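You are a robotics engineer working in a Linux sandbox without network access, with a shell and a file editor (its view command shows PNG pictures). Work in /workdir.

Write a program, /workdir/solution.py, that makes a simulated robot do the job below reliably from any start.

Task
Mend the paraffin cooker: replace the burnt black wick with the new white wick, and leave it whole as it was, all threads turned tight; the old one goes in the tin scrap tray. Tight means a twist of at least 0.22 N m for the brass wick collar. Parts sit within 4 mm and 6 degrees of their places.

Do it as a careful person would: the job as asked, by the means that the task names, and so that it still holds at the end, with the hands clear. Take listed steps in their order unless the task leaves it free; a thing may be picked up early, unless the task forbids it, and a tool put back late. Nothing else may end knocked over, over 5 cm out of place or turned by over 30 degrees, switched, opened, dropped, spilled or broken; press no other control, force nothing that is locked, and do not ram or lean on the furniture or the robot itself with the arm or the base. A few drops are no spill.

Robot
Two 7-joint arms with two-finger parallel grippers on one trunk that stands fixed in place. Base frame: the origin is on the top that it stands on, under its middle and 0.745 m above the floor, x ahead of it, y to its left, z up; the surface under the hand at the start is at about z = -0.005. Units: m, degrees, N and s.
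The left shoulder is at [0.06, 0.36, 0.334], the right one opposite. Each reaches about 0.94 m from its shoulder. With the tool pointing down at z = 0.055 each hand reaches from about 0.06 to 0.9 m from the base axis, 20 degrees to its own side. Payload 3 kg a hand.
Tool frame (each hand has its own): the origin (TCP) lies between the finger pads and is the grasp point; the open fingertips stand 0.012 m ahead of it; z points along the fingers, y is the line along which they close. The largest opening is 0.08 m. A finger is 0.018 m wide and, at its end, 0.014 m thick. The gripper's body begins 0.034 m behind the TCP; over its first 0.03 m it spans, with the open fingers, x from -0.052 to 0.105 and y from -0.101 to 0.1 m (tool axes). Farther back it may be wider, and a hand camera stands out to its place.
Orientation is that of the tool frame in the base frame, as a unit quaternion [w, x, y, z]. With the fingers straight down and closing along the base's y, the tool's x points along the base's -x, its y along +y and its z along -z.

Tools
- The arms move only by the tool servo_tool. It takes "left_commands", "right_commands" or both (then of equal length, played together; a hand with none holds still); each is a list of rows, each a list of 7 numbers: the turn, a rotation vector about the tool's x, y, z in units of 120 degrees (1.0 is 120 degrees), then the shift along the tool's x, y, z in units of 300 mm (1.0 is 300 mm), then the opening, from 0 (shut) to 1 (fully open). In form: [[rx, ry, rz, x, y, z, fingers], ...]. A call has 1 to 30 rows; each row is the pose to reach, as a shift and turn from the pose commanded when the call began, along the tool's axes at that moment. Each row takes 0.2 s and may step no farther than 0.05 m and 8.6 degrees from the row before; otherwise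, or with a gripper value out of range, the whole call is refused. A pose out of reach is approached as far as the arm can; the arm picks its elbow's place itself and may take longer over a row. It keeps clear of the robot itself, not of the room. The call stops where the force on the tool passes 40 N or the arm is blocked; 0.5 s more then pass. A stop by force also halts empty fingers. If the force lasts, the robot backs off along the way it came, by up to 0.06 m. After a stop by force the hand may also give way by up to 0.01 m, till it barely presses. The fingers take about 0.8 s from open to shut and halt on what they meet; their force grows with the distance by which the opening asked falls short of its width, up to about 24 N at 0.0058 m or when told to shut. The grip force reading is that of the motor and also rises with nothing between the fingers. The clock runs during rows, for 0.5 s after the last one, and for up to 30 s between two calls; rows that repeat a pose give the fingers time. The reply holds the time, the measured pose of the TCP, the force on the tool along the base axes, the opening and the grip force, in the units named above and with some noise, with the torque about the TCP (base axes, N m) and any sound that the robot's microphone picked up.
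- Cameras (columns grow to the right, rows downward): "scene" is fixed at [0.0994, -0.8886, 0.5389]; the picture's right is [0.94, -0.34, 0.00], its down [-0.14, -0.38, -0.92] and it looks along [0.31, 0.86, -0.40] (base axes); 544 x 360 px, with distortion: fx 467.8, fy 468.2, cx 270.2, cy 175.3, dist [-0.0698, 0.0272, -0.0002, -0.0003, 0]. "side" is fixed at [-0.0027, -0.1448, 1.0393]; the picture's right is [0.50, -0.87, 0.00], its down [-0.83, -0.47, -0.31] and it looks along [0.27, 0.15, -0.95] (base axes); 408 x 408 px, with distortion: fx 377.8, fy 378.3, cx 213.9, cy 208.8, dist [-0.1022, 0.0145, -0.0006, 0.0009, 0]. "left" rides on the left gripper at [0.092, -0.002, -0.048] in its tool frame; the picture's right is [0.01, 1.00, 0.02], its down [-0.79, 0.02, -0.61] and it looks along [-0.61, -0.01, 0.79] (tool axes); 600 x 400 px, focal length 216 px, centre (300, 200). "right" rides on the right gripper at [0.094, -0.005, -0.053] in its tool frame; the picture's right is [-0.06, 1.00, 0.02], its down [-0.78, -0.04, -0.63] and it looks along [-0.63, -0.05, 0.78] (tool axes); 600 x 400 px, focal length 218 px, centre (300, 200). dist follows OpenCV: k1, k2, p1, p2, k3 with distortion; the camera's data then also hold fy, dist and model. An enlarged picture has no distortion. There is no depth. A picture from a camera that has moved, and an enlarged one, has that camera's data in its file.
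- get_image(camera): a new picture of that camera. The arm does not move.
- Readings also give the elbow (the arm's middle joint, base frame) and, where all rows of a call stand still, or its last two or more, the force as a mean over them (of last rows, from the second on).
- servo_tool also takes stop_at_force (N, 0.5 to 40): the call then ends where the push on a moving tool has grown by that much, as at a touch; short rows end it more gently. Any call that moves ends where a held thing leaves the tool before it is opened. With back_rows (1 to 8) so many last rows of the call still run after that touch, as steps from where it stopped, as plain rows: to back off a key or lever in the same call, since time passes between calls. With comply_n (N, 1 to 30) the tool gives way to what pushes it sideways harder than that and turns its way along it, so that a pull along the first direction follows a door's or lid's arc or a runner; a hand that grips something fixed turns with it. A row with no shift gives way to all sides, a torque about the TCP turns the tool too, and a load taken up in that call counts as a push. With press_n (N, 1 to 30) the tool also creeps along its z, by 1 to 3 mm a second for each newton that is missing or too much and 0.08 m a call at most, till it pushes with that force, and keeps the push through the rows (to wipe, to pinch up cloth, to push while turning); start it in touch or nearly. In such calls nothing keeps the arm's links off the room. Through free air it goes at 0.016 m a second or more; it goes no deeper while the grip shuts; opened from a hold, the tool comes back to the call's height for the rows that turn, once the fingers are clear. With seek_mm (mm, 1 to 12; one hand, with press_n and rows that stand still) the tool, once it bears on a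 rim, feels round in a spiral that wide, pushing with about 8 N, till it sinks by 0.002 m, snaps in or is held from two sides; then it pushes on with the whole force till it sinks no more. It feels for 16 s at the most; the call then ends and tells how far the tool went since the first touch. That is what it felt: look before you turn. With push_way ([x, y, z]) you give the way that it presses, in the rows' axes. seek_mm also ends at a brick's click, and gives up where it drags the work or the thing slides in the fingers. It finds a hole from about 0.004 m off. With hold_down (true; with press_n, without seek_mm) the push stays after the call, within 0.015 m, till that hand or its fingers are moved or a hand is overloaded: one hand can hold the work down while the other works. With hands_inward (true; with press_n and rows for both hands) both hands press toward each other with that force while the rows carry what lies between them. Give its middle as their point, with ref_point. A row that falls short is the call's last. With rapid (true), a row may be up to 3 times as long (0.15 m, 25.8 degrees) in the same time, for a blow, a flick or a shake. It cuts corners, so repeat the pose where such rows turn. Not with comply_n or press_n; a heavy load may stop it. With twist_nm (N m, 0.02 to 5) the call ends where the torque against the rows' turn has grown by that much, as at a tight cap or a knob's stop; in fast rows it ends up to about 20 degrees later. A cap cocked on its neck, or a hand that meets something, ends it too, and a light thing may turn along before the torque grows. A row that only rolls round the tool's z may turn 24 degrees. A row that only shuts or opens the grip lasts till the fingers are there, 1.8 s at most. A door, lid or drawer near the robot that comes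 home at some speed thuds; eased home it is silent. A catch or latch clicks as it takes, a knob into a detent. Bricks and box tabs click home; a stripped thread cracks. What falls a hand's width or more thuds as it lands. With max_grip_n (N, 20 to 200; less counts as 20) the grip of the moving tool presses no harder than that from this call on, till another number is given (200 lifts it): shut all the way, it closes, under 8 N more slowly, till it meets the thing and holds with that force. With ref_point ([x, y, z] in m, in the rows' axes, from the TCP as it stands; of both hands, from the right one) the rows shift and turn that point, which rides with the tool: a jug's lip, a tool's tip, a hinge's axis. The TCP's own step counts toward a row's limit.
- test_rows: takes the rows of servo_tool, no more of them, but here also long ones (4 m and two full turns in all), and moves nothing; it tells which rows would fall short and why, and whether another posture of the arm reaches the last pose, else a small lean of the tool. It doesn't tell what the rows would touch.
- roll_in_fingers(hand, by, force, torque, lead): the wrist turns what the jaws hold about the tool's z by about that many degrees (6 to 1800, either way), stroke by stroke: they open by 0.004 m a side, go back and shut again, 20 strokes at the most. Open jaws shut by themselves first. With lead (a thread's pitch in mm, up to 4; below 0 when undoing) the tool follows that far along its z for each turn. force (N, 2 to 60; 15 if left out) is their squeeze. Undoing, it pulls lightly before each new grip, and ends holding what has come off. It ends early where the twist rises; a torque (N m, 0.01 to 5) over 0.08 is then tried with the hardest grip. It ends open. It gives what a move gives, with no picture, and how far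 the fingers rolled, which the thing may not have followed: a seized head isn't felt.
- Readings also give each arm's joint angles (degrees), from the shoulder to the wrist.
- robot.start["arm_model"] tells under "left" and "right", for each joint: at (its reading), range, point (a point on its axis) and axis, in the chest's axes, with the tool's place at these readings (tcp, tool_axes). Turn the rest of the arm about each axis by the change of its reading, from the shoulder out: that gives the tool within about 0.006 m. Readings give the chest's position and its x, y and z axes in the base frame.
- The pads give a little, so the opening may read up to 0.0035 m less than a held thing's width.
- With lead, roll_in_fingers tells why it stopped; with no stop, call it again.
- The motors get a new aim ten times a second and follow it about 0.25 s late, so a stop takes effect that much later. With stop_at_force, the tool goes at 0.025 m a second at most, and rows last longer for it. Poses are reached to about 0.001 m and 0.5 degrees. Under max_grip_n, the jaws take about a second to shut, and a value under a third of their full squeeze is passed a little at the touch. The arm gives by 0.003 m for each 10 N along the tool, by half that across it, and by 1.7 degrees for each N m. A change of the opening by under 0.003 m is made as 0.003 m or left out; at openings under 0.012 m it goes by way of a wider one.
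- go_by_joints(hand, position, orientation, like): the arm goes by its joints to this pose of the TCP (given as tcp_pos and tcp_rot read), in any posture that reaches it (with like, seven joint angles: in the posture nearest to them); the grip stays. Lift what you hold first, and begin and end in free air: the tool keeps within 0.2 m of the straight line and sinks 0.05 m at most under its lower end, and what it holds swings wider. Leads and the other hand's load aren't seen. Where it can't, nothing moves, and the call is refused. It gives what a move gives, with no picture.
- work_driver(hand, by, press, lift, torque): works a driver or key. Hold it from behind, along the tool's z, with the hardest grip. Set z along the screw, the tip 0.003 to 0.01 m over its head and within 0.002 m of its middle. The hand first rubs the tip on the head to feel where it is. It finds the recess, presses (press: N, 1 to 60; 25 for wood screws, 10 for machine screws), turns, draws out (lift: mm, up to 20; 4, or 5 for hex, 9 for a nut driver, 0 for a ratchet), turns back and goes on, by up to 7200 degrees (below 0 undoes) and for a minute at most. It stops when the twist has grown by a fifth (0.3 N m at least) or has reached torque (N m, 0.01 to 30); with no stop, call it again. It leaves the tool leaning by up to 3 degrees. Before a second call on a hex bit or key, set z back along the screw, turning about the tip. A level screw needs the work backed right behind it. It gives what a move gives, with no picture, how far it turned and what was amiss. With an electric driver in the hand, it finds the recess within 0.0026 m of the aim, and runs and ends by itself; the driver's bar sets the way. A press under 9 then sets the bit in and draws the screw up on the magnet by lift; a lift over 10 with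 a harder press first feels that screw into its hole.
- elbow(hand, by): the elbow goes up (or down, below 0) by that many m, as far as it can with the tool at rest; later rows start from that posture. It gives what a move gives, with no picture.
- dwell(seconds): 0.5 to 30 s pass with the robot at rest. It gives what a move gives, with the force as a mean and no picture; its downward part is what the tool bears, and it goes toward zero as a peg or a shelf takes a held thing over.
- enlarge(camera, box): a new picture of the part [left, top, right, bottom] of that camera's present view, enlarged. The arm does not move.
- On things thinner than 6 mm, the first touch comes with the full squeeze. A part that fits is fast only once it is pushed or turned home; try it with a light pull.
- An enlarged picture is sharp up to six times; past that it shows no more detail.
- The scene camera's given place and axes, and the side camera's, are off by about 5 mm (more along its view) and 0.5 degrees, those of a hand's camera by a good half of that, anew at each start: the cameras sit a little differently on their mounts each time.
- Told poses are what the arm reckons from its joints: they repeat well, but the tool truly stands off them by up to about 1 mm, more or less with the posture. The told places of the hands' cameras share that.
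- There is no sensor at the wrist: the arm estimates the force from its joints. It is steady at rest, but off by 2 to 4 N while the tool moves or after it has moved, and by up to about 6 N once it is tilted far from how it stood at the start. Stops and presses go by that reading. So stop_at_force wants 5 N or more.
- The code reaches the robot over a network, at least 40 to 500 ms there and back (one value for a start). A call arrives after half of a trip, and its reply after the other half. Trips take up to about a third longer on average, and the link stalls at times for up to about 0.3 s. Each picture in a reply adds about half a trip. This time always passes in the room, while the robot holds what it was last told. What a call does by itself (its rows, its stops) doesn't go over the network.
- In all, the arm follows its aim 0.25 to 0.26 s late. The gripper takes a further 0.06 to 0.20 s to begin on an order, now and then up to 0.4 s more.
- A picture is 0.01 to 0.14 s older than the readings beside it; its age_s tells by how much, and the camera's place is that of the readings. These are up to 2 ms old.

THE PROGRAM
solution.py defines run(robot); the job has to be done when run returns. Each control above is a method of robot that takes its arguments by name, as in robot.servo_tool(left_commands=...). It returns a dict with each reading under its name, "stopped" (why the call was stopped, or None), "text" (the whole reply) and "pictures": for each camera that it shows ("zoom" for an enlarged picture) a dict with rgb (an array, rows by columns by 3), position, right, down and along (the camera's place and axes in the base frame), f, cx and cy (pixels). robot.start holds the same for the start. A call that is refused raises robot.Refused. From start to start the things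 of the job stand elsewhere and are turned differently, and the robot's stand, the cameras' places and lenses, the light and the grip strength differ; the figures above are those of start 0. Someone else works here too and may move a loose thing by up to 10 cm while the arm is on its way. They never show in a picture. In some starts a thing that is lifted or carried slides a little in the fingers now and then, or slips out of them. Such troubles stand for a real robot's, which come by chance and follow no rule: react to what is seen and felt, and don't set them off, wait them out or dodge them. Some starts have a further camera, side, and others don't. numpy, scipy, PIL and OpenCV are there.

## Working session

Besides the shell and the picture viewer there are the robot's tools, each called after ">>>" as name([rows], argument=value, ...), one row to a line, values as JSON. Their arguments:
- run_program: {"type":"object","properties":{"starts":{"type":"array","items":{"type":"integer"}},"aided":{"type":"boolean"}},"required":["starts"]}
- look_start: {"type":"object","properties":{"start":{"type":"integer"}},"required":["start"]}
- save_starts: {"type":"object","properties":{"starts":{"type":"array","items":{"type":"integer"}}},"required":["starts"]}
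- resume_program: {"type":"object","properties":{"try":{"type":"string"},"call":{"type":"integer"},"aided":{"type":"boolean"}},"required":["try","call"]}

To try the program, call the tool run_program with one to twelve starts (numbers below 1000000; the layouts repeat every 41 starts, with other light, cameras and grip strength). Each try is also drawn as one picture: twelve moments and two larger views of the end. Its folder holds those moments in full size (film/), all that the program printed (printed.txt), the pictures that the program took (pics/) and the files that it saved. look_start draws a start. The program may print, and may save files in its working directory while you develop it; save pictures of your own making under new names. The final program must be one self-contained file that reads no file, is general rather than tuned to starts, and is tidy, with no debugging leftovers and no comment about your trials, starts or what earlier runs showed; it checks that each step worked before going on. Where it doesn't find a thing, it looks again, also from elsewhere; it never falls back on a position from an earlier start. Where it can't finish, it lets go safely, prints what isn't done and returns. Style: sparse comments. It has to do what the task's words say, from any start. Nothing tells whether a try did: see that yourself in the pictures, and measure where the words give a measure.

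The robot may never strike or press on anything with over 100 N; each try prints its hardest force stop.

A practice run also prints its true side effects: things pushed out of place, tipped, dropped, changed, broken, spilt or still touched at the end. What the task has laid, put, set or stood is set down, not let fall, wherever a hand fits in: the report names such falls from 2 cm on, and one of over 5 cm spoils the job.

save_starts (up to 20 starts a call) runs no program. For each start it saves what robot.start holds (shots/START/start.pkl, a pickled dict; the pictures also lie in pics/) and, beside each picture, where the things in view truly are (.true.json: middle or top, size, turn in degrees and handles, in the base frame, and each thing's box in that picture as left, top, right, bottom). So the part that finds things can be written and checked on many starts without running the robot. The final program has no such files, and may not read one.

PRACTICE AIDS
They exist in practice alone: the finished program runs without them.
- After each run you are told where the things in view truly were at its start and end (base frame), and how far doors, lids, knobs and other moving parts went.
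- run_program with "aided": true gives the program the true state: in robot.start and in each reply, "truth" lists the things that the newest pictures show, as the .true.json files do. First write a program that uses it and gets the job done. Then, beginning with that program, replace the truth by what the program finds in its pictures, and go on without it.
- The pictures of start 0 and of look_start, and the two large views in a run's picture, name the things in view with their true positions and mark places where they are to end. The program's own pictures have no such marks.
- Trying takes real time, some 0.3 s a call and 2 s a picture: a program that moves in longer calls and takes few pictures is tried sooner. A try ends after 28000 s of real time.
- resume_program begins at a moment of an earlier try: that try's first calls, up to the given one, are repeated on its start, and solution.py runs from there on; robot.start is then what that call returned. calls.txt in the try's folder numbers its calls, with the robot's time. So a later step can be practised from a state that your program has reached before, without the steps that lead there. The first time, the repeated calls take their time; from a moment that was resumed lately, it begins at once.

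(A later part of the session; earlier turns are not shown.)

```bash
cd /workdir && cat src/a_geom.py src/b_models.py
```

```text
"""Mend the paraffin cooker: take it apart, swap the wick and build it up again.

Things are found by fitting solid models to the edges in the hand cameras' pictures.
Poses are 4x4 matrices in the base frame; models are in mm at scale 1.
"""
import contextlib
import copy
import functools
import itertools

import cv2
import numpy as np
from scipy import ndimage
from scipy.spatial import ConvexHull
from scipy.spatial.transform import Rotation

UP = np.array([0.0, 0.0, 1.0])
WIDE = 0.08
TOP = -0.005
LEAD = 0.00175
SURE = 0.42  # the share of an outline that must show for a thing to count as seen
OVERHANG = (0.2, 0.0, 0.1)  # how far an arm may pass the table's right, far and left edges


class Trouble(Exception):
    """A step can't be done."""


    """A step went otherwise than planned; the arguments are things to look for."""


class Lost(Again):
    """The part isn't in the fingers."""


# ---------------------------------------------------------------- geometry

def rot(axis, degrees):
    c, s = np.cos(np.radians(degrees)), np.sin(np.radians(degrees))
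    i, j = {"x": (1, 2), "y": (2, 0), "z": (0, 1)}[axis]
    T = np.eye(4)
    T[i, i], T[i, j], T[j, i], T[j, j] = c, -s, s, c
    return T


def shift(x=0.0, y=0.0, z=0.0):
    T = np.eye(4)
    T[:3, 3] = x, y, z
    return T


def turn(vector):
    T = np.eye(4)
    T[:3, :3] = cv2.Rodrigues(np.radians(np.asarray(vector, float)))[0]
    return T


def turn_of(T):
    return Rotation.from_matrix(T[..., :3, :3]).as_rotvec(degrees=True)


def about(point, T):
    return shift(*point) @ T @ shift(*-np.asarray(point))


def inv(T):
    return np.linalg.inv(T)


def apply(T, points):
    return np.asarray(points, float) @ T[:3, :3].T + T[:3, 3]


def norm(v):
    return np.linalg.norm(v, axis=-1)


def dot(a, b):
    return (a * b).sum(-1)


def apart(A, B):
    """How far two poses differ, a degree counting as a millimetre."""
    return norm((A - B)[:3, 3]) + norm(turn_of(inv(A) @ B)) / 1000


def unit(v):
    return v / np.maximum(norm(v), 1e-12)[..., None]


def wrap(angle, period=360.0):
    return (angle + period / 2) % period - period / 2


def bearing(v):
    return float(np.degrees(np.arctan2(v[1], v[0])))


def way(degrees):
    a = np.radians(degrees)
    return np.stack([np.cos(a), np.sin(a), 0 * a], -1)


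def tilt(T):
    return float(np.degrees(np.arccos(np.clip(T[2, 2], -1, 1))))


def raised(T, height):
    return shift(z=max(height - T[2, 3], 0)) @ T


def grid(*axes):
    return np.stack(np.meshgrid(*axes, indexing="ij"), -1).reshape(-1, len(axes))


def span(reach, step):
    n = int(np.ceil(reach / step - 1e-9))
    return np.arange(-n, n + 1) * step


def shifts(offsets):
    moves = np.tile(np.eye(4), (len(offsets), 1, 1))
    moves[:, :offsets.shape[1], 3] = offsets
    return moves


def turns(axis, angles):
    return np.array([rot(axis, angle) for angle in angles])


def place(poses, points):
    """The points at each of many poses."""
    return points @ np.swapaxes(poses[..., :3, :3], -1, -2) + poses[..., None, :3, 3]


def thinned(points, pace):
    return points[np.unique(np.round(points / pace), axis=0, return_index=True)[1]]


# ---------------------------------------------------------------- models

class Shape:
    """Upright rings (r_in, r_out, z0, z1[, x, y]), boxes (pose, half sizes) and rods (a, b, r).

    marks (r, z) add or take away circular edges; lines (a, b), if given, are the only edges.
    """

    def __init__(self, rings=(), boxes=(), rods=(), marks=(), lines=(), pace=2.5):
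        self.rings = [tuple(r) + (0.0, 0.0)[:6 - len(r)] for r in rings]
        self.boxes = [(T, inv(T), np.array(half, float)) for T, half in boxes]
        self.rods = [(np.array(a, float), np.array(b, float), r) for a, b, r in rods]
        self.pace = pace
        edges, circles = [np.zeros((0, 6))], {(r, z, 0.0, 0.0) for r, z in marks}
        for r_in, r_out, z0, z1, x, y in self.rings:
            circles ^= {(r, z, x, y) for r in (r_in, r_out) if r for z in (z0, z1)}
        for r, z, x, y in sorted(circles):
            a = np.linspace(0, 360, int(np.clip(6.3 * r / pace, 16, 110)), endpoint=False)
            edges.append(np.hstack([r * way(a) + [x, y, z], way(a + 90)]))
        if not lines:
            lines = [apply(T, pair) for T, _, half in self.boxes
                     for pair in itertools.combinations(grid(*[(-h, h) for h in half]), 2)
                     if np.count_nonzero(pair[0] - pair[1]) == 1]
        self.edges = np.vstack(edges + [self.line(*np.array(pair, float)) for pair in lines])

    def line(self, a, b):
        n = int(norm(b - a) / self.pace) - 1
        t = (np.arange(n)[:, None] + 1) / max(n + 1, 1)
        return np.hstack([a + t * (b - a), np.tile(unit(b - a), (len(t), 1))])

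    def outline(self, eye):
        """Points and tangents of the edges and silhouettes, as seen from eye."""
        found = [self.edges]
        for _, r, z0, z1, x, y in self.rings:
            to_eye = eye[:2] - [x, y]
            if norm(to_eye) > 1.3 * r:
                for side in (-1, 1):
                    p = r * way(bearing(to_eye) + side * np.degrees(np.arccos(r / norm(to_eye))))
                    found.append(self.line(p + [x, y, z0], p + [x, y, z1]))
        for a, b, r in self.rods:
            line, aside = self.line(a, b), np.r_[r * unit(np.cross(b - a, eye - a)), 0, 0, 0]
            found += [line + aside, line - aside]
        return np.vstack(found)

    def hides(self, points, eye, skin=0.3):
        """Which of the lines from points to eye run through the shape."""
        d = eye - points
        d = np.where(np.abs(d) < 1e-9, 1e-9, d)
        hit = np.zeros(len(points), bool)
        flat = dot(d[:, :2], d[:, :2])
        for r_in, r_out, z0, z1, x, y in self.rings:
            q = points[:, :2] - [x, y]
            middle = -dot(q, d[:, :2]) / flat
            miss = dot(q, q) - middle ** 2 * flat
            outer = np.sqrt(np.maximum((r_out - skin) ** 2 - miss, 0) / flat)
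            inner = np.sqrt(np.maximum((r_in + skin) ** 2 - miss, 0) / flat) * (r_in > 0)
            ta, tb = (z0 + skin - points[:, 2]) / d[:, 2], (z1 - skin - points[:, 2]) / d[:, 2]
            lo = np.maximum(np.maximum(np.minimum(ta, tb), middle - outer), 0)
            hi = np.minimum(np.minimum(np.maximum(ta, tb), middle + outer), 1)
            hit |= (lo < hi) & ((lo < middle - inner) | (hi > middle + inner))
        for _, back, half in self.boxes:
            q, e = apply(back, points), d @ back[:3, :3].T
            e = np.where(np.abs(e) < 1e-9, 1e-9, e)
            ta, tb = (skin - half - q) / e, (half - skin - q) / e
            hit |= np.maximum(np.minimum(ta, tb).max(1), 0) < np.minimum(np.maximum(ta, tb).min(1), 1)
        for a, b, r in self.rods:
            e, w = b - a, a - points
            de, dd, we, wd = d @ e, dot(d, d), w @ e, dot(w, d)
            det = np.maximum(dd * (e @ e) - de ** 2, 1e-9)
            t, s = (wd * (e @ e) - we * de) / det, (wd * de - we * dd) / det
            miss = norm(w + s[:, None] * e - t[:, None] * d)
            hit |= (miss < r - skin) & (t > 0) & (t < 1) & (abs(s - 0.5) < 0.53)
        return hit

    def gap(self, points):
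        """The distance of points from the shape, below zero inside."""
        def outside(*over):
            return np.sqrt(sum(np.maximum(v, 0) ** 2 for v in over)) + np.minimum(np.max(over, 0), 0)

        gaps = []
        for r_in, r_out, z0, z1, x, y in self.rings:
            r, z = np.hypot(points[:, 0] - x, points[:, 1] - y), points[:, 2]
            gaps.append(outside(np.maximum(r - r_out, (r_in or -r_out) - r), np.maximum(z - z1, z0 - z)))
        for _, back, half in self.boxes:
            gaps.append(outside(*(abs(apply(back, points)) - half).T))
        for a, b, r in self.rods:
            t = np.clip((points - a) @ (b - a) / dot(b - a, b - a), 0, 1)
            gaps.append(norm(points - a - t[:, None] * (b - a)) - r)
        return np.min(gaps, 0)

    def surface(self, pace):
        """Points spread over the outside."""
        def steps(a, b):
            return np.linspace(a, b, int(np.ceil(np.linalg.norm(b - a) / pace)) + 1)

        found = []
        for _, r, z0, z1, x, y in self.rings:
            found += [r * way(np.arange(0, 360, 15 if r > 30 else 30)) + [x, y, z] for z in steps(z0, z1)]
        for T, _, half in self.boxes:
            points = grid(*[steps(-h, h) for h in half])
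            found.append(apply(T, points[np.any(abs(points) == half, 1)]))
        for a, b, r in self.rods:
            found += [steps(a, b) + r * side for side in (-UP, unit((a + b) * [1, 1, 0]))]
        return np.vstack(found)

    def skin(self):
        return self.surface(6 * self.pace)


class Group:
    """Shapes fixed to each other; members are (shape, pose in mm)."""

    def __init__(self, members):
        self.members = [(shape, T, inv(T)) for shape, T in members]
        self.skin = np.vstack([apply(T, shape.skin) for shape, T in members])

    def outline(self, eye):
        found = [(shape.outline(apply(back, eye)), T) for shape, T, back in self.members]
        return np.vstack([np.hstack([apply(T, e[:, :3]), e[:, 3:] @ T[:3, :3].T]) for e, T in found])

    def hides(self, points, eye):
        return np.any([shape.hides(apply(back, points), apply(back, eye)) for shape, _, back in self.members], 0)


class Body:
    """A shape in the room. It looks the same in so many folds of a turn; 0 is round."""

    def __init__(self, shape, pose=np.eye(4), scale=1.0, folds=1):
        self.shape, self.pose, self.scale, self.folds = shape, pose, scale, folds

    def at(self, pose):
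        moved = copy.copy(self)
        moved.pose = pose
        return moved

    def world(self, points):
        return apply(self.pose, np.asarray(points) * self.scale / 1000)

    def local(self, points):
        return apply(inv(self.pose), points) * 1000 / self.scale

    def hides(self, points, eye):
        return self.shape.hides(self.local(points), self.local(eye))

    @property
    def skin(self):
        return self.world(self.shape.skin)

    @property
    def middle(self):
        return self.world(UP * self.shape.skin[:, 2].max() / 2)

    @property
    def radius(self):
        return norm(self.shape.skin[:, :2]).max() * self.scale / 1000

    def laid(self, ways):
        """Poses at these turns with its middle over the origin and its lowest point at 0."""
        own = self.at(np.eye(4))
        offsets = place(ways, own.middle[None])[:, 0]
        offsets[:, 2] = place(ways, own.skin)[..., 2].min(1)
        return shifts(-offsets) @ ways

    def gap(self, points, most=0.1):
        """Distances of points from the body, cut off at most."""
        q, k = self.local(points), self.scale / 1000
        slack = most / k + max([r for _, _, r in self.shape.rods], default=0)
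        near = np.all((q > self.shape.skin.min(0) - slack) & (q < self.shape.skin.max(0) + slack), -1)
        gaps = np.full(near.shape, most)
        gaps[near] = np.minimum(self.shape.gap(q[near]) * k, most)
        return gaps


def joined(first, *rest):
    """Bodies of one scale as a single body with the first one's pose."""
    members = [(body.shape, inv(first.pose) @ body.pose) for body in (first, *rest)]
    for _, T in members:
        T[:3, 3] *= 1000 / first.scale
    return Body(Group(members), first.pose, first.scale)


def block(x0, x1, y0, y1, z0, z1, frame=np.eye(4)):
    return (frame @ shift((x0 + x1) / 2, (y0 + y1) / 2, (z0 + z1) / 2),
            (abs(x1 - x0) / 2, abs(y1 - y0) / 2, abs(z1 - z0) / 2))


def fins(count, r0, r1, thick, z0, z1):
    return [block(r0, r1, -thick / 2, thick / 2, z0, z1, rot("z", 360 * k / count)) for k in range(count)]


def hoop(r, z, wire):
    return [(r * way(a) + z * UP, r * way(a + 22.5) + z * UP, wire) for a in np.arange(0, 360, 22.5)]


def fingers(width, e=0.0):
    w = width * 500
    finger = [block(-9 - e, 9 + e, w - e / 3, w + 14 + e, -7, 12 + e),
              block(-10.5 - e, 10.5 + e, -3.5 - e, 3 + e, -26, 2, shift(0, w + 12, -5) @ rot("x", 35)),
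              block(-11 - e, 11 + e, w + 15 - e, w + 28 + e, -40, -21 + e)]
    return [(rot("z", a) @ T, half) for T, half in finger for a in (0, 180)]


def hand_shape(width):
    """What of the hand its own camera sees."""
    return Shape(boxes=[block(-52, 31, -101, 101, -100, -35), *fingers(width, 1)], pace=50)


@functools.lru_cache(maxsize=None)
def hand_points(width):
    return np.vstack([thinned(HAND.skin, 9), thinned(Shape(boxes=fingers(width), pace=50).surface(14), 4)]) / 1000


HAND = Shape(boxes=[block(-33, 33, -103, 103, -110, -34), block(-52, -33, -25, 25, -90, -36),
                    block(33, 75, -8, 8, -100, -58), block(75, 113, -16, 16, -80, -37),
                    block(-36, 36, -92, -54, -152, -115)], pace=3.2)
PADS = Shape(boxes=fingers(WIDE), pace=1, lines=[np.array(line) * [1, s, 1] for s in (-1, 1) for line in (
    [(9, 49.15, -5.7), (9, 49.15, 9.5)], [(9, 54.2, -5.7), (9, 54.2, 9.5)], [(9, 40, 9.5), (9, 54.2, 9.5)],
    [(9, 40, -5.7), (9, 49.15, -5.7)], [(-9, 40, -5.15), (-9, 49.15, -5.15)])])
COOKER = Shape([(0, 99.4, 0, 48.2), (92, 99.4, 48.2, 57.1), (33.7, 37.8, 74.8, 141.4), (0, 27.8, 74.8, 147.5),
                (78, 83, 164, 168.5)], marks=[(99.4, 0)])
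FACE = rot("x", 60)
LEAFLET = Shape(
    boxes=[block(-210, 210, 0, 305, -30, 0, FACE), block(-210, 210, 100, 195, 0, 160)],
    lines=[apply(FACE, [(-210, y, 0), (210, y, 0)]) for y in (0, 96, 186, 274, 305)]
    + [apply(FACE, [(x, y, 0), (x, 274, 0)]) for x, y in ((-210, 0), (-101, 96), (0, 0), (101, 96), (210, 0))],
    pace=9)
TRAY = Shape(
    boxes=[block(-58, 58, -48, 48, 0, 3), block(-58, -55, -48, 48, 0, 24), block(55, 58, -48, 48, 0, 24),
           block(-58, 58, -48, -45, 0, 24), block(-58, 58, 45, 48, 0, 24)],
    lines=[line for s in (-1, 1) for line in (
        [(-48, 47 * s, 24), (48, 47 * s, 24)], [(57 * s, -38, 24), (57 * s, 38, 24)],
        [(-48, 48 * s, 4), (48, 48 * s, 4)], [(58 * s, -38, 4), (58 * s, 38, 4)])])
TANK = Shape([(0, 99.4, 0, 48.2), (92, 99.4, 48.2, 57.1), (0, 23.6, 48.2, 57.1), (12.2, 15.4, 57.1, 89.5)],
             marks=[(99.4, 0)])
CAP = (45.5, -45.5, 60.2)
FITTINGS = Shape([(0, 12.2, 48.2, CAP[2], *CAP[:2])], rods=[((79, -79, 34), (85.5, -85.5, 34), 13)])
STAND = Shape(boxes=fins(4, 17.5, 93.4, 3.4, 120.3, 134.7), pace=4,
              rods=hoop(81.4, 118.1, 2.4) + hoop(89, 3.6, 2.7)
              + [(89 * way(a) + 3.6 * UP, 80.7 * way(a) + 118.1 * UP, 2.4) for a in range(0, 360, 90)])
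STAND_HULL = Shape([(0, 93, 0, 134.7)])
SPREADER = Shape([(0, 13.5, 0, 7.6), (0, 27.8, 7.6, 10.4), (0, 7.5, 10.4, 23.8)], pace=1.8)
CASING = Shape([(33.7, 37.8, 0, 66.6)], fins(2, 37.6, 63.5, 6, 44, 63.4))
OUTER = Shape([(22.6, 40.8, 0, 3), (22.6, 33.1, 3, 9.6), (22.6, 26.3, 9.6, 70.4)],
              marks=[(26.3, 13), (26.3, 66.5)])
INNER = Shape([(0, 11.3, 0, 9), (0, 18.4, 9, 12), (14.5, 18.4, 12, 64.2)],
              marks=[(18.4, 14.5), (18.4, 60.4)], pace=2)
COLLAR = Shape([(24.3, 27.6, 0, 9), (22.1, 27.6, 9, 19.9)])
WICK = Shape([(16, 23.4, 0, 2.4), (16, 20.7, 2.4, 19.7), (16.2, 21, 19.7, 30.2)], marks=[(20.7, 19.7), (16.2, 19.7)],
             pace=2)
MOUNTS = Shape(
    [(0, 53, -20, 70)] + [(0, r, -20, z, 60, y) for y in (-360, 360) for r, z in ((80, 70), (74, 270))],
    [block(-110, 54, -28, 28, 70, 108)] + [block(-110, x, y - 97, y + 97, -20, z)
                                           for y in (-360, 360) for x, z in ((157, 2), (70, 60))],
    [((-15, 0, 110), (-150, 0, 800), 38)], pace=20)
SURER = {TRAY: 0.65, CASING: 0.6, COLLAR: 0.53, WICK: 0.5, OUTER: 0.5, SPREADER: 0.48}  # in a search, for plain shapes


class Part(Body):
    """A part of the cooker. In mm: its foot's height when seated, the lift that frees it and how much
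    of that is a snug fit; hold is the width gripped, how far out and how low the fingertips go; spare
    is the width and the points (radius, height, turn) at which it is gripped when it lies awkwardly."""

    def __init__(self, name, shape, seat, lift, snug, hold, spare, folds=0):
        super().__init__(shape, shift(z=-1), folds=folds)
        self.name, self.seat, self.lift, self.snug, self.hold, self.spare = name, seat, lift, snug, hold, spare
        self.seated, self.away, self.awkward, self.yaw, self.tips = True, False, False, 0.0, hold[2]
        self.places, self.points = [], np.vstack([shape.skin, shape.edges[::2, :3]])
        tilts = np.arange(-1, 182)
        rising = np.diff(-place(turns("x", tilts), shape.skin - shape.skin.mean(0))[..., 2].min(1)) > 0
        self.rests = tilts[1:-1][~rising[:-1] & rising[1:]]  # the tilts at which it lies still
        self.brinks = tilts[1:-1][rising[:-1] & ~rising[1:]]  # and at which it topples

    def metres(self, mm):
        return mm * self.scale / 1000

    @property
    def thick(self):
        return self.metres((self.spare if self.awkward else self.hold)[0])

    @property
    def opening(self):
        return round(self.thick + (0.011 if self.shape in (COLLAR, WICK) and not self.awkward else 0.016), 3)

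    @property
    def depth(self):
        """How far the fingers reach down it, and so how far it can slide in them."""
        return self.metres(45 if self.awkward else self.shape.skin[:, 2].max() - self.tips)

    def rise(self, from_seat=False):
        """The lift that takes the open fingers clear of it, and it clear of its seat."""
        return self.depth + self.metres(self.lift * from_seat) + 0.022

    @property
    def solid(self):
        return Body(STAND_HULL, self.pose, self.scale) if self.shape is STAND else self

    def safe_tilts(self):
        """Tilts from which it settles upright or on its side when let go."""
        low, high = self.brinks + [10, -10]
        side = [a for a in self.rests[1] + span(20, 10) if a in self.rests or low < a < high]
        return [a for a in span(70, 10) if abs(a) < self.brinks[0] - 12] + side + [-a for a in side]

    def rested(self, level):
        """The same part on a bare top, at the nearest tilt at which it can lie there."""
        axis = unit(np.cross(UP, self.pose[:3, 2]))
        angles = min(self.rests - tilt(self.pose), key=abs) + span(6 * (self.shape is STAND), 1)
        poses = self.laid(np.array([turn(a * axis) for a in angles]) @ shift(*-self.pose[:3, 3]) @ self.pose)
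        return min(map(self.at, shift(*self.middle[:2], level) @ poses), key=lambda part: part.skin[:, 2].mean())

    def fallen(self, level, others):
        """The same part where it would first meet something on the way straight down."""
        part = self
        while part.skin[:, 2].min() > level and part.nearest(others) > -0.002:
            part = part.at(shift(z=-0.002) @ part.pose)
        return part

    def nearest(self, others):
        """Its distance from the other bodies, below zero if it sticks in one."""
        points = self.world(self.points)
        return min(other.gap(points, 0.01).min() for other in others)

    def grips(self):
        """Tool poses in the part's axes, and what speaks against each."""
        if self.awkward:
            backs = (0, 0.005, *{COLLAR: [0.013], WICK: [0.013], SPREADER: [0.008]}.get(self.shape, []))
            spots = [rot("z", yaw) @ shift(self.metres(r), 0, self.metres(z)) @ rot("z", angle + flip)
                     for yaw in range(0, 360, 90 if self.shape is STAND else 15)
                     for r, z, angle in self.spare[1:] for flip in {0, 180 * bool(r)}]
            leans = [(facing(0, pitch) @ shift(z=-back), 30 * back + max(-pitch, 0) / 200)
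                     for pitch in range(-180, 180, 5) for back in backs]
            found = [(spot @ lean, cost) for spot in spots for lean, cost in leans]
        else:
            out, pitches = self.hold[1], [0] if self.shape is COLLAR else np.arange(-14, 50, 7)
            found = [(rot("z", yaw) @ shift(-self.metres(x), 0, self.metres(self.tips) + way(pitch) @ [0.012, 0.009, 0])
                      @ facing(0, pitch), (pitch / 75) ** 2 + max(-pitch, 0) / 25 + 0.4 * (x != out))
                     for yaw in range(0, 360, 360 // (self.folds or 24)) for pitch in pitches for x in {out, -out}]
        points = self.metres(self.points)
        pads, kept = Body(Shape(boxes=fingers(self.opening), pace=50)), []
        for grip, cost in found:
            _, askew, upward = (self.pose @ grip)[2, :3]
            if (upward < -0.2 and abs(askew) < (0.8 if self.folds else 0.52)
                    and Body(HAND, grip).gap(points).min() > 0.003 and pads.at(grip).gap(points).min() > 0):
                kept.append((grip, cost + abs(askew)))
        return np.reshape([grip for grip, _ in kept], (-1, 4, 4)), np.array([cost for _, cost in kept])

    def way_out(self, tool):
        """The direction in which open fingers leave it."""
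        across, along = tool[:3, 1], tool[:3, 2]
        return -along if self.shape is CASING and self.awkward else unit(UP - across[2] * across)


def cooker_parts():
    """From the top down, and then the new wick."""
    return [Part("pot stand", STAND, 48.2, 113, 9, (3.4, 30, 117),
                 (3.4, (62, 131, 0), (83, 80, -30), (83, 80, 0), (83, 80, 30)), folds=4),
            Part("flame spreader", SPREADER, 137.1, 8, 8, (15, 0, 12), (55.6, (0, 9, 0))),
            Part("casing", CASING, 74.8, 70, 7, (6, -53, 43), (4.6, (35.7, 7, 90), (35.7, 60, 90)), folds=2),
            Part("outer sleeve", OUTER, 71.9, 73, 16, (52.6, 0, 44), (52.6, (0, 25, 0), (0, 42, 0), (0, 60, 0))),
            Part("inner sleeve", INNER, 80.6, 9, 9, (36.8, 0, 36), (36.8, (0, 20, 0), (0, 37, 0), (0, 54, 0))),
            Part("collar", COLLAR, 51.8, 38, 36, (55.2, 0, 2.5), (55.2, (0, 10, 0))),
            Part("burnt wick", WICK, 57.1, 33, 33, (41.4, 0, 12), (41.4, (0, 16, 0))),
            Part("new wick", WICK, 57.1, 33, 33, (41.4, 0, 10), (41.4, (0, 16, 0)))]
```

```bash
cd /workdir && cat src/c_vision.py src/d_arm.py
```

```text
# ---------------------------------------------------------------- vision

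def sample(image, uv):
    """Bilinear values at picture points of any shape; zero outside."""
    flat = np.clip(uv.reshape(-1, 2) - 0.5, -9, 9999).astype(np.float32)
    n = len(flat)
    flat = np.pad(flat, ((0, -n % 1024 + 1024 * (n == 0)), (0, 0))).reshape(-1, 1024, 2)
    values = cv2.remap(image, flat, None, cv2.INTER_LINEAR)
    return values.reshape(-1, *image.shape[2:])[:n].reshape(uv.shape[:-1] + image.shape[2:])


class View:
    """A hand camera's picture. fix, shared with the arm, shifts and turns the camera about the TCP."""

    def __init__(self, picture, hand, fix):
        self.rgb = picture["rgb"]
        self.f, self.centre = picture["f"], np.array([picture["cx"], picture["cy"]])
        told = np.eye(4)
        told[:3] = np.stack([picture[k] for k in ("right", "down", "along", "position")], 1)
        self.hand, self.fix, self.mount = hand, fix, inv(hand.pose) @ told
        self.tone = np.log(cv2.GaussianBlur(self.rgb.astype(np.float32), (0, 0), 1.0) + 25)
        self.grain = float(np.median(norm(np.gradient(self.tone, axis=1)))) + 0.001
        self.fields, self.mask = {}, np.ones(self.rgb.shape[:2], np.float32)

    @property
    def pose(self):
        return self.hand.pose @ shift(*self.fix[:3]) @ turn(self.fix[3:]) @ self.mount

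    @property
    def eye(self):
        return self.pose[:3, 3]

    def project(self, points):
        q = apply(inv(self.pose), points)
        return self.centre + self.f * q[..., :2] / np.maximum(q[..., 2:], 1e-3)

    def rays(self, uv):
        q = (uv - self.centre) / self.f
        return unit(np.concatenate([q, np.ones_like(q[..., :1])], -1) @ self.pose[:3, :3].T)

    def pixels(self, length, point):
        return self.f * length / max(apply(inv(self.pose), point)[2], 0.03)

    def shows(self, points, others=()):
        uv = self.project(points)
        seen = np.all((uv > 3) & (uv < np.array(self.rgb.shape[1::-1]) - 3), -1)
        for body in others:
            seen[seen] = ~body.hides(points[seen], self.eye)
        return seen

    def uncovered(self, others=(), level=0.0):
        """At a quarter of the picture's size: 1 where the table's plane would show."""
        rows, columns = self.rgb.shape[:2]
        rays = self.rays(grid(np.arange(2, rows, 4), np.arange(2, columns, 4))[:, ::-1])
        points = self.eye + rays * (level - self.eye[2]) / np.minimum(rays[:, 2:], -0.1)
        mask = self.shows(points, (self.hand, *others)).reshape(len(range(2, rows, 4)), -1)
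        return ndimage.binary_erosion(mask).astype(np.float32)

    def open(self):
        return self.uncovered()

    def outline(self, body, others=(), framed=True):
        """The body's visible edge points (its own axes) and their normals in the picture."""
        edges = body.shape.outline(body.local(self.eye))
        points = body.world(edges[:, :3])
        covers = () if body.shape is PADS else (body, self.hand, *others)
        edges = edges[self.shows(points, covers) if framed else ~body.hides(points, self.eye)]
        return edges, self.normals(body.world(edges[:, :3]), body.world(edges[:, :3] + edges[:, 3:]))[1]

    def without(self, bodies):
        """The same picture with the edges of known things wiped out."""
        view = copy.copy(self)
        view.fields, view.mask = {}, self.mask.copy()
        for body in bodies:
            edges = self.outline(body, bodies)[0]
            ends = [self.project(body.world(edges[:, :3] + s * edges[:, 3:])).astype(int).tolist() for s in (-3, 3)]
            for a, b in zip(*ends):
                cv2.line(view.mask, a, b, 0, int(np.clip(self.pixels(0.002, body.middle), 3, 7)))
        return view

    def normals(self, points, onward):
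        uv = self.project(points)
        along = unit(self.project(onward) - uv)
        return uv, along[..., ::-1] * [-1, 1]

    def field(self, blur):
        """Edge direction as a doubled angle, of length near 1 on a clear edge."""
        level = int(np.clip(np.round(2 * np.log2(max(blur, 0.7))), -1, 8))
        if level not in self.fields:
            sigma = 2 ** (level / 2)
            gy, gx = np.gradient(self.tone, axis=(0, 1))
            xx, yy, xy = (gx * gx).sum(2), (gy * gy).sum(2), (gx * gy).sum(2)
            field = np.dstack([xx - yy, 2 * xy]) * (self.mask / (xx + yy + (4 * self.grain) ** 2))[..., None]
            field = cv2.GaussianBlur(field, (0, 0), sigma) * np.hypot(1, sigma / 1.6)
            self.fields[level] = (field / np.maximum(norm(field), 1)[..., None]).astype(np.float32)
        return self.fields[level]

    def agreement(self, uv, normals, blur):
        field = sample(self.field(blur), uv)
        nx, ny = normals[..., 0], normals[..., 1]
        return field[..., 0] * (nx * nx - ny * ny) + field[..., 1] * 2 * nx * ny

    def edges_near(self, uv, normals, reach):
        """The likeliest edge along each normal, and how far to trust it."""
        steps = np.arange(-np.ceil(2 * reach) - 2, np.ceil(2 * reach) + 3)
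        line = uv[:, None] + steps[:, None] * normals[:, None]
        along = normals[:, None, ::-1] * [-1, 1]
        profile = sum(sample(self.tone, line + k * along) for k in (-2, 0, 2)) / 3
        slope = norm(profile[:, 2:] - profile[:, :-2]) / 2
        slope[np.any(profile[..., 0] < 3, 1)] = 0
        a, b, c = slope[:, :-2], slope[:, 1:-1], slope[:, 2:]
        clear = b ** 2 / (b ** 2 + (3 * self.grain) ** 2)
        worth = (b > a) * (b >= c) * clear * np.sqrt(b) * np.exp(-0.5 * (steps[2:-2] / reach) ** 2)
        i, k = np.arange(len(uv)), worth.argmax(1)
        a, b, c = a[i, k], b[i, k], c[i, k]
        offset = steps[2:-2][k] + np.clip(0.5 * (c - a) / np.maximum(2 * b - a - c, 1e-6), -0.5, 0.5)
        return uv + offset[:, None] * normals, clear[i, k] * (worth[i, k] > 0)


def pair_edges(view, bodies, others, reach):
    """Per body: model points, normals, the picture's edge points and their weights."""
    pairs = []
    for body in bodies:
        edges, normals = view.outline(body, [b for b in (*bodies, *others) if b is not body])
        points = body.world(edges[:, :3])
        width = max(view.pixels(reach, points.mean(0)), 1.2) if len(points) else 1.2
        pairs.append((edges[:, :3], normals, *view.edges_near(view.project(points), normals, width), width))
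    return pairs


def solve(views, build, x, spread, pairs, rounds=3):
    """Robust least squares on paired edges; spread is the prior width of each parameter about 0."""
    def misses(x):
        bodies = build(x)
        return np.concatenate([((view.project(body.world(p[0])) - p[2]) * p[1]).sum(1)
                               for view, row in zip(views, pairs) for body, p in zip(bodies, row)])

    trust = np.concatenate([p[3] for row in pairs for p in row])
    width = np.concatenate([np.full(len(p[3]), p[4] / 2) for row in pairs for p in row])
    for _ in range(rounds):
        r = misses(x)
        J = np.stack([(misses(x + d * 1e-3) - r) * 1e3 for d in np.diag(spread)], 1)
        w = trust / (1 + (r / width) ** 2) / (4 * width) ** 2
        x = x - spread * np.linalg.solve(J.T @ (w[:, None] * J) + np.eye(len(x)), J.T @ (w * r) + x / spread)
    build(x)
    return x


def refine(views, build, spread, others=(), reaches=(0.0015, 0.001, 0.0006, 0.0005), x=None):
    """Adjust the parameters of build(x), a list of bodies, till their edges lie on the pictures'."""
    spread = np.array(spread, float)
    x = np.zeros(len(spread)) if x is None else x
    for reach in reaches:
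        bodies = build(x)
        x = solve(views, build, x, spread, [pair_edges(v, bodies, others, reach) for v in views])
    return x


def match(views, body, others=(), tolerance=0.0004):
    """The share of the body's visible outline that the pictures bear out."""
    values, tolerance = [], 0.002 if body.shape is TRAY else tolerance
    for view in views:
        edges, normals = view.outline(body, others)
        points = body.world(edges[:, :3])
        if len(points):
            values.append(view.agreement(view.project(points), normals, view.pixels(tolerance, points.mean(0))))
    return float(np.concatenate(values).sum() / (sum(map(len, values)) + 5)) if values else 0.0


def match_moves(views, body, moves, tolerance, others=(), most=160):
    """match() for many small rigid moves of the body at once."""
    total, count = np.zeros(len(moves)), 5
    for view in views:
        edges, _ = view.outline(body, others)
        if not len(edges):
            continue
        edges = edges[np.linspace(0, len(edges) - 1, min(most, len(edges))).astype(int)]
        ends = np.stack([body.world(edges[:, :3]), body.world(edges[:, :3] + edges[:, 3:])])
        blur = view.pixels(tolerance, ends[0].mean(0))
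        for i in range(0, len(moves), 2000):
            moved = place(moves[i:i + 2000], ends[:, None])
            total[i:i + 2000] += view.agreement(*view.normals(*moved), blur).sum(1)
        count += len(edges)
    return total / count


def best_move(views, body, moves, tolerance, others=()):
    return body.at(moves[match_moves(views, body, moves, tolerance, others).argmax()] @ body.pose)


def slide(views, body, reaches, others=(), axes=np.eye(3), finest=0.0012):
    """The body shifted along the axes, within reaches, to where it matches best."""
    reaches = np.array(reaches, float)
    while reaches.max() > finest:
        step = np.clip(reaches.max() / 8, 0.0007, 0.005)
        body = best_move(views, body, shifts(grid(*[span(r, step) for r in reaches]) @ axes), 0.6 * step, others)
        reaches = np.minimum(reaches, 1.5 * step)
    return body


def swivel(views, body, reach, others=(), step=1.5):
    """The body turned about its own axis to where it matches best."""
    sectors = span(max(reach - 15, 0), 30)
    moves = body.pose @ turns("z", span(min(reach, 15), step)) @ inv(body.pose)
    tries = [best_move(views, body.at(body.pose @ rot("z", a)), moves, 0.001, others) for a in sectors]
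    return max(tries, key=lambda b: match(views, b, others, 0.001))


def fit(views, body, spread, others=(), frame=None, **options):
    """The body with its pose refined; spread bounds the shifts and turns along the frame's axes."""
    frame = shift(*body.middle) if frame is None else frame

    def build(x):
        return [body.at(frame @ shift(*x[:3]) @ turn(x[3:]) @ inv(frame) @ body.pose)]

    return build(refine(views, build, np.maximum(spread, 1e-7), others, **options))[0]


# ---------------------------------------------------------------- arms

def facing(yaw, pitch=0.0):
    """Fingers down with the camera looking toward yaw; pitch raises the camera's side."""
    return rot("z", yaw) @ rot("y", 180 + pitch)


def eased(length):
    """Shares of a way of so many full-speed rows, starting and ending gently."""
    for n in itertools.count(1):
        speeds = np.minimum(np.minimum(np.arange(n), np.arange(n)[::-1]) * 0.4 + 0.2, 1)
        if speeds.sum() >= length:
            return np.cumsum(speeds) / speeds.sum()


class Arm:
    UPPER, FORE, CROOK, WRIST, HAND = 0.3266, 0.3928, 0.2116, 0.088, 0.207
    GIVE = 0.0003  # metres a newton, along the tool

    def __init__(self, robot, side, readings):
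        self.robot, self.side, self.readings = robot, side, readings
        model = readings["arm_model"][side]
        self.shoulder = np.add(readings["chest position"], model["point"][0])
        self.sense = np.sign(model["axis"][0][2])
        self.mid_roll = np.mean(model["range"][6]) * np.sign(np.dot(model["axis"][6], model["tool_axes"][2]))
        self.aim, self.opening, self.fix, self.cramped = self.pose, WIDE, np.zeros(6), False
        self.lens = self.call("get_image", camera=side)["pictures"][side]
        self.mount = self.view(self.lens).mount

    def call(self, name, **arguments):
        try:
            reply = getattr(self.robot, name)(**arguments)
        except self.robot.Refused as refusal:
            note('REFUSED', refusal)  #dev
            raise Again from refusal
        self.readings.update(reply)
        return reply

    def reading(self, name):
        return np.array(self.readings[f"{self.side}_{name}"], float)

    @property
    def pose(self):
        T = shift(*self.reading("tcp_pos"))
        T[:3, :3] = Rotation.from_quat(np.roll(self.reading("tcp_rot"), -1)).as_matrix()
        return T

    @property
    def width(self):
        return float(self.reading("width"))

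    @property
    def yaw(self):
        return self.polar(self.pose)[3]

    def posture(self, T):
        """Elbow, wrist, the last joint's roll and the slack in reach (m) at tool poses T."""
        z = T[..., :3, 2]
        flange = T[..., :3, 3] - self.HAND * z - self.shoulder
        hinge = unit(np.cross(UP, flange))
        for _ in range(5):
            out = unit(np.cross(z, hinge))
            wrist = flange - self.WRIST * out
            far, level = norm(wrist), unit(wrist * [1, 1, 0])
            fold = np.clip((self.UPPER ** 2 + far ** 2 - self.FORE ** 2) / (2 * self.UPPER * far), -1, 1)
            rise = (np.arcsin(wrist[..., 2] / far) + np.arccos(fold))[..., None]
            elbow = self.UPPER * (level * np.cos(rise) + UP * np.sin(rise))
            side, line = np.cross(UP, level), unit(wrist - elbow)
            fore = line * np.cos(self.CROOK) + np.cross(side, line) * np.sin(self.CROOK)
            hinge = unit(np.cross(fore, z) + 1e-6 * side)
            hinge *= np.sign(dot(hinge, side))[..., None]
        bend = np.degrees(np.arctan2(dot(np.cross(fore, z), side), dot(fore, z)))
        roll = wrap(np.degrees(np.arctan2(dot(T[..., :3, 1], out), -dot(T[..., :3, 0], out))) - self.mid_roll)
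        slack = np.min([far - 0.225, 0.7 - far, (bend - 4) / 400, (150 - bend) / 400,
                        (152 - abs(roll)) / 1000, level[..., 0] + 0.5], 0)
        return elbow + self.shoulder, wrist + self.shoulder, roll, slack

    def links(self, poses):
        """Centres and radii of balls that cover the forearm, which bulges to its left, and the wrist."""
        elbow, wrist = self.posture(poses)[:2]
        flange, along = place(poses, np.outer([-0.13, -0.23, -self.HAND], UP)), poses[:, :3, 2]
        fore = np.linspace(elbow, wrist, 5, axis=1)
        bulge = fore[:, 3:] + 0.05 * unit(np.cross(flange[:, 2] - wrist, along))[:, None]
        return np.concatenate([fore, bulge, flange[:, :2]], 1), np.array([0.085] * 7 + [0.055, 0.06])

    def polar(self, T):
        """Radius and bearing from the shoulder, height, unwound yaw and the tool's lean."""
        p = T[:3, 3] - self.shoulder
        upright = T @ rot("y", 180)
        yaw = bearing([upright[0, 0] + upright[1, 1], upright[1, 0] - upright[0, 1]])
        near = bearing(p) - self.posture(T)[2] - self.mid_roll
        return np.array([norm(p[:2]), bearing(p), p[2], near + wrap(yaw - near),
                         *turn_of(inv(facing(yaw)) @ T)[:2]])

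    def between(self, a, b, shares, bulge=0.0):
        """Poses on the way from a to b, swinging round the shoulder."""
        qa, qb, poses = self.polar(a), self.polar(b), []
        for t in shares:
            r, angle, z, yaw, *lean = qa + t * (qb - qa)
            place = self.shoulder + (r + bulge * np.sin(np.pi * t)) * way(angle) + z * UP
            poses.append(shift(*place) @ facing(yaw) @ turn([*lean, 0]))
        return np.array(poses)

    def bodies(self, T):
        joints = 1000 * np.array([self.shoulder, *self.posture(T)[:2], *apply(T, np.outer([-0.22, -0.12], UP))])
        x, y, z = joints[0]
        links = Shape([(0, 135, z - 75, z + 70, x, y)], rods=list(zip(joints, joints[1:], (100, 90, 70, 55))), pace=9)
        return [Body(links), Body(HAND, T), Body(PADS, T)]

    def send(self, steps, **options):
        """Play rows of turns (degrees) and shifts (m). Returns why it stopped, if it did."""
        rows = [[*map(float, np.r_[s[:3] / 120, s[3:] / 0.3]), float(self.opening / WIDE)] for s in steps]
        stopped = self.call("servo_tool", **{f"{self.side}_commands": rows}, **options)["stopped"]
        miss = inv(self.pose) @ self.aim @ shift(*steps[-1][3:]) @ turn(steps[-1][:3])
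        share = 0 if stopped or apart(miss, np.eye(4)) > 0.003 else 0.6
        self.aim = self.pose @ shift(*share * miss[:3, 3]) @ turn(share * turn_of(miss))
        if self.opening == 0 and (self.width < 0.001 or "left the tool" in (stopped or "")):
            raise Lost
        return stopped

    def play(self, poses, **options):
        steps = inv(self.aim) @ poses
        stopped = self.send(np.hstack([turn_of(steps), steps[:, :3, 3]]), **options)
        return stopped or ("out of reach" if apart(self.pose, poses[-1]) > 0.008 else None)

    def move(self, goal, pace=0.036, bulge=0.0, rows=None, **options):
        """Go to goal at pace metres a row. Returns why it stopped, if it did.

        With rows, the way is through free air: after so many the elbow is set right, and a stop is backed away from.
        """
        start = self.aim
        if apart(self.pose, goal) < (0.003 if rows else 0.001):
            return None
        probe = self.between(start, goal, np.linspace(0, 1, 13), bulge)
        steps = inv(probe[:-1]) @ probe[1:]
        length = 12 * max(norm(steps[:, :3, 3]).max() / pace, norm(turn_of(steps)).max() / 7.6)
        legs = int(length // (rows or 27)) + 1
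        for leg in range(legs):
            poses = self.between(start, goal, (leg + eased(length / legs)) / legs, bulge)
            stopped = self.play(poses, **options)
            if stopped and rows:
                self.move(poses[max(np.argmin([apart(self.pose, T) for T in poses]) - 3, 0)], pace)
            if rows and length > 3:
                self.square_up()
            if stopped:
                return stopped

    def raise_elbow(self):
        if norm(self.posture(self.pose)[0] - self.reading("elbow")) > (0.025 if self.cramped else 0.06):
            self.call("elbow", hand=self.side, by=0.3)

    def square_up(self):
        """The elbow drifts aside as the hand turns; bring it back to where posture() has it."""
        self.raise_elbow()
        like = self.reading("joint angles")
        if abs(like[2]) > 12:
            like[0], like[2] = self.sense * self.polar(self.pose)[1], 0
            with contextlib.suppress(Again):
                self.call("go_by_joints", hand=self.side, position=self.reading("tcp_pos").tolist(),
                          orientation=self.reading("tcp_rot").tolist(), like=like.tolist())
            self.aim = self.pose

    def roll(self, degrees, pace, rise=0.0, push=0.0, **options):
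        """Turn clockwise about the fingers' axis at pace degrees a row, bearing down with push newtons."""
        shares = np.linspace(0, 1, int(abs(degrees) / pace) + 2)[1:]
        steps = np.outer(np.r_[0, 0, shares, 1, 1] if push else shares, [0, 0, degrees, 0, 0, -rise])
        steps[:-1, 5] += push * self.GIVE
        stopped = self.send(steps, **options)
        if stopped and push:
            self.ease()
        return stopped

    def ease(self):
        """Stop bearing down."""
        self.play(shift(z=max(self.reading("ft_force")[2], 0) * self.GIVE) @ self.aim[None])

    def feel_way_in(self):
        self.send(np.zeros((4, 6)), press_n=7, seek_mm=3, push_way=(-self.aim[2, :3]).tolist())
        self.ease()

    def jaws(self, opening):
        self.opening = min(opening, WIDE)
        if self.send(np.zeros((1, 6))):
            self.send(np.zeros((1, 6)))

    def view(self, picture):
        return View(picture, Body(hand_shape(self.width), self.pose), self.fix)

    def look(self, points=None):
        """A picture, enlarged to frame the points."""
        if points is not None:
            size = np.array(self.lens["rgb"].shape[1::-1])
            q = apply(inv(self.pose @ self.mount), points)
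            uv = [self.lens["cx"], self.lens["cy"]] + self.lens["f"] * q[:, :2] / np.maximum(q[:, 2:], 0.01)
            lo, hi = np.clip(uv.min(0) - 12, 0, size), np.clip(uv.max(0) + 12, 0, size)
            extent = size * max(((hi - lo) / size).max(), 0.2)
            if extent[0] < 0.95 * size[0]:
                lo = np.clip((lo + hi - extent) / 2, 0, size - extent)
                box = [int(v) for v in (*lo, *(lo + extent))]
                return self.view(self.call("enlarge", camera=self.side, box=box)["pictures"]["zoom"])
        return self.view(self.call("get_image", camera=self.side)["pictures"][self.side])
```

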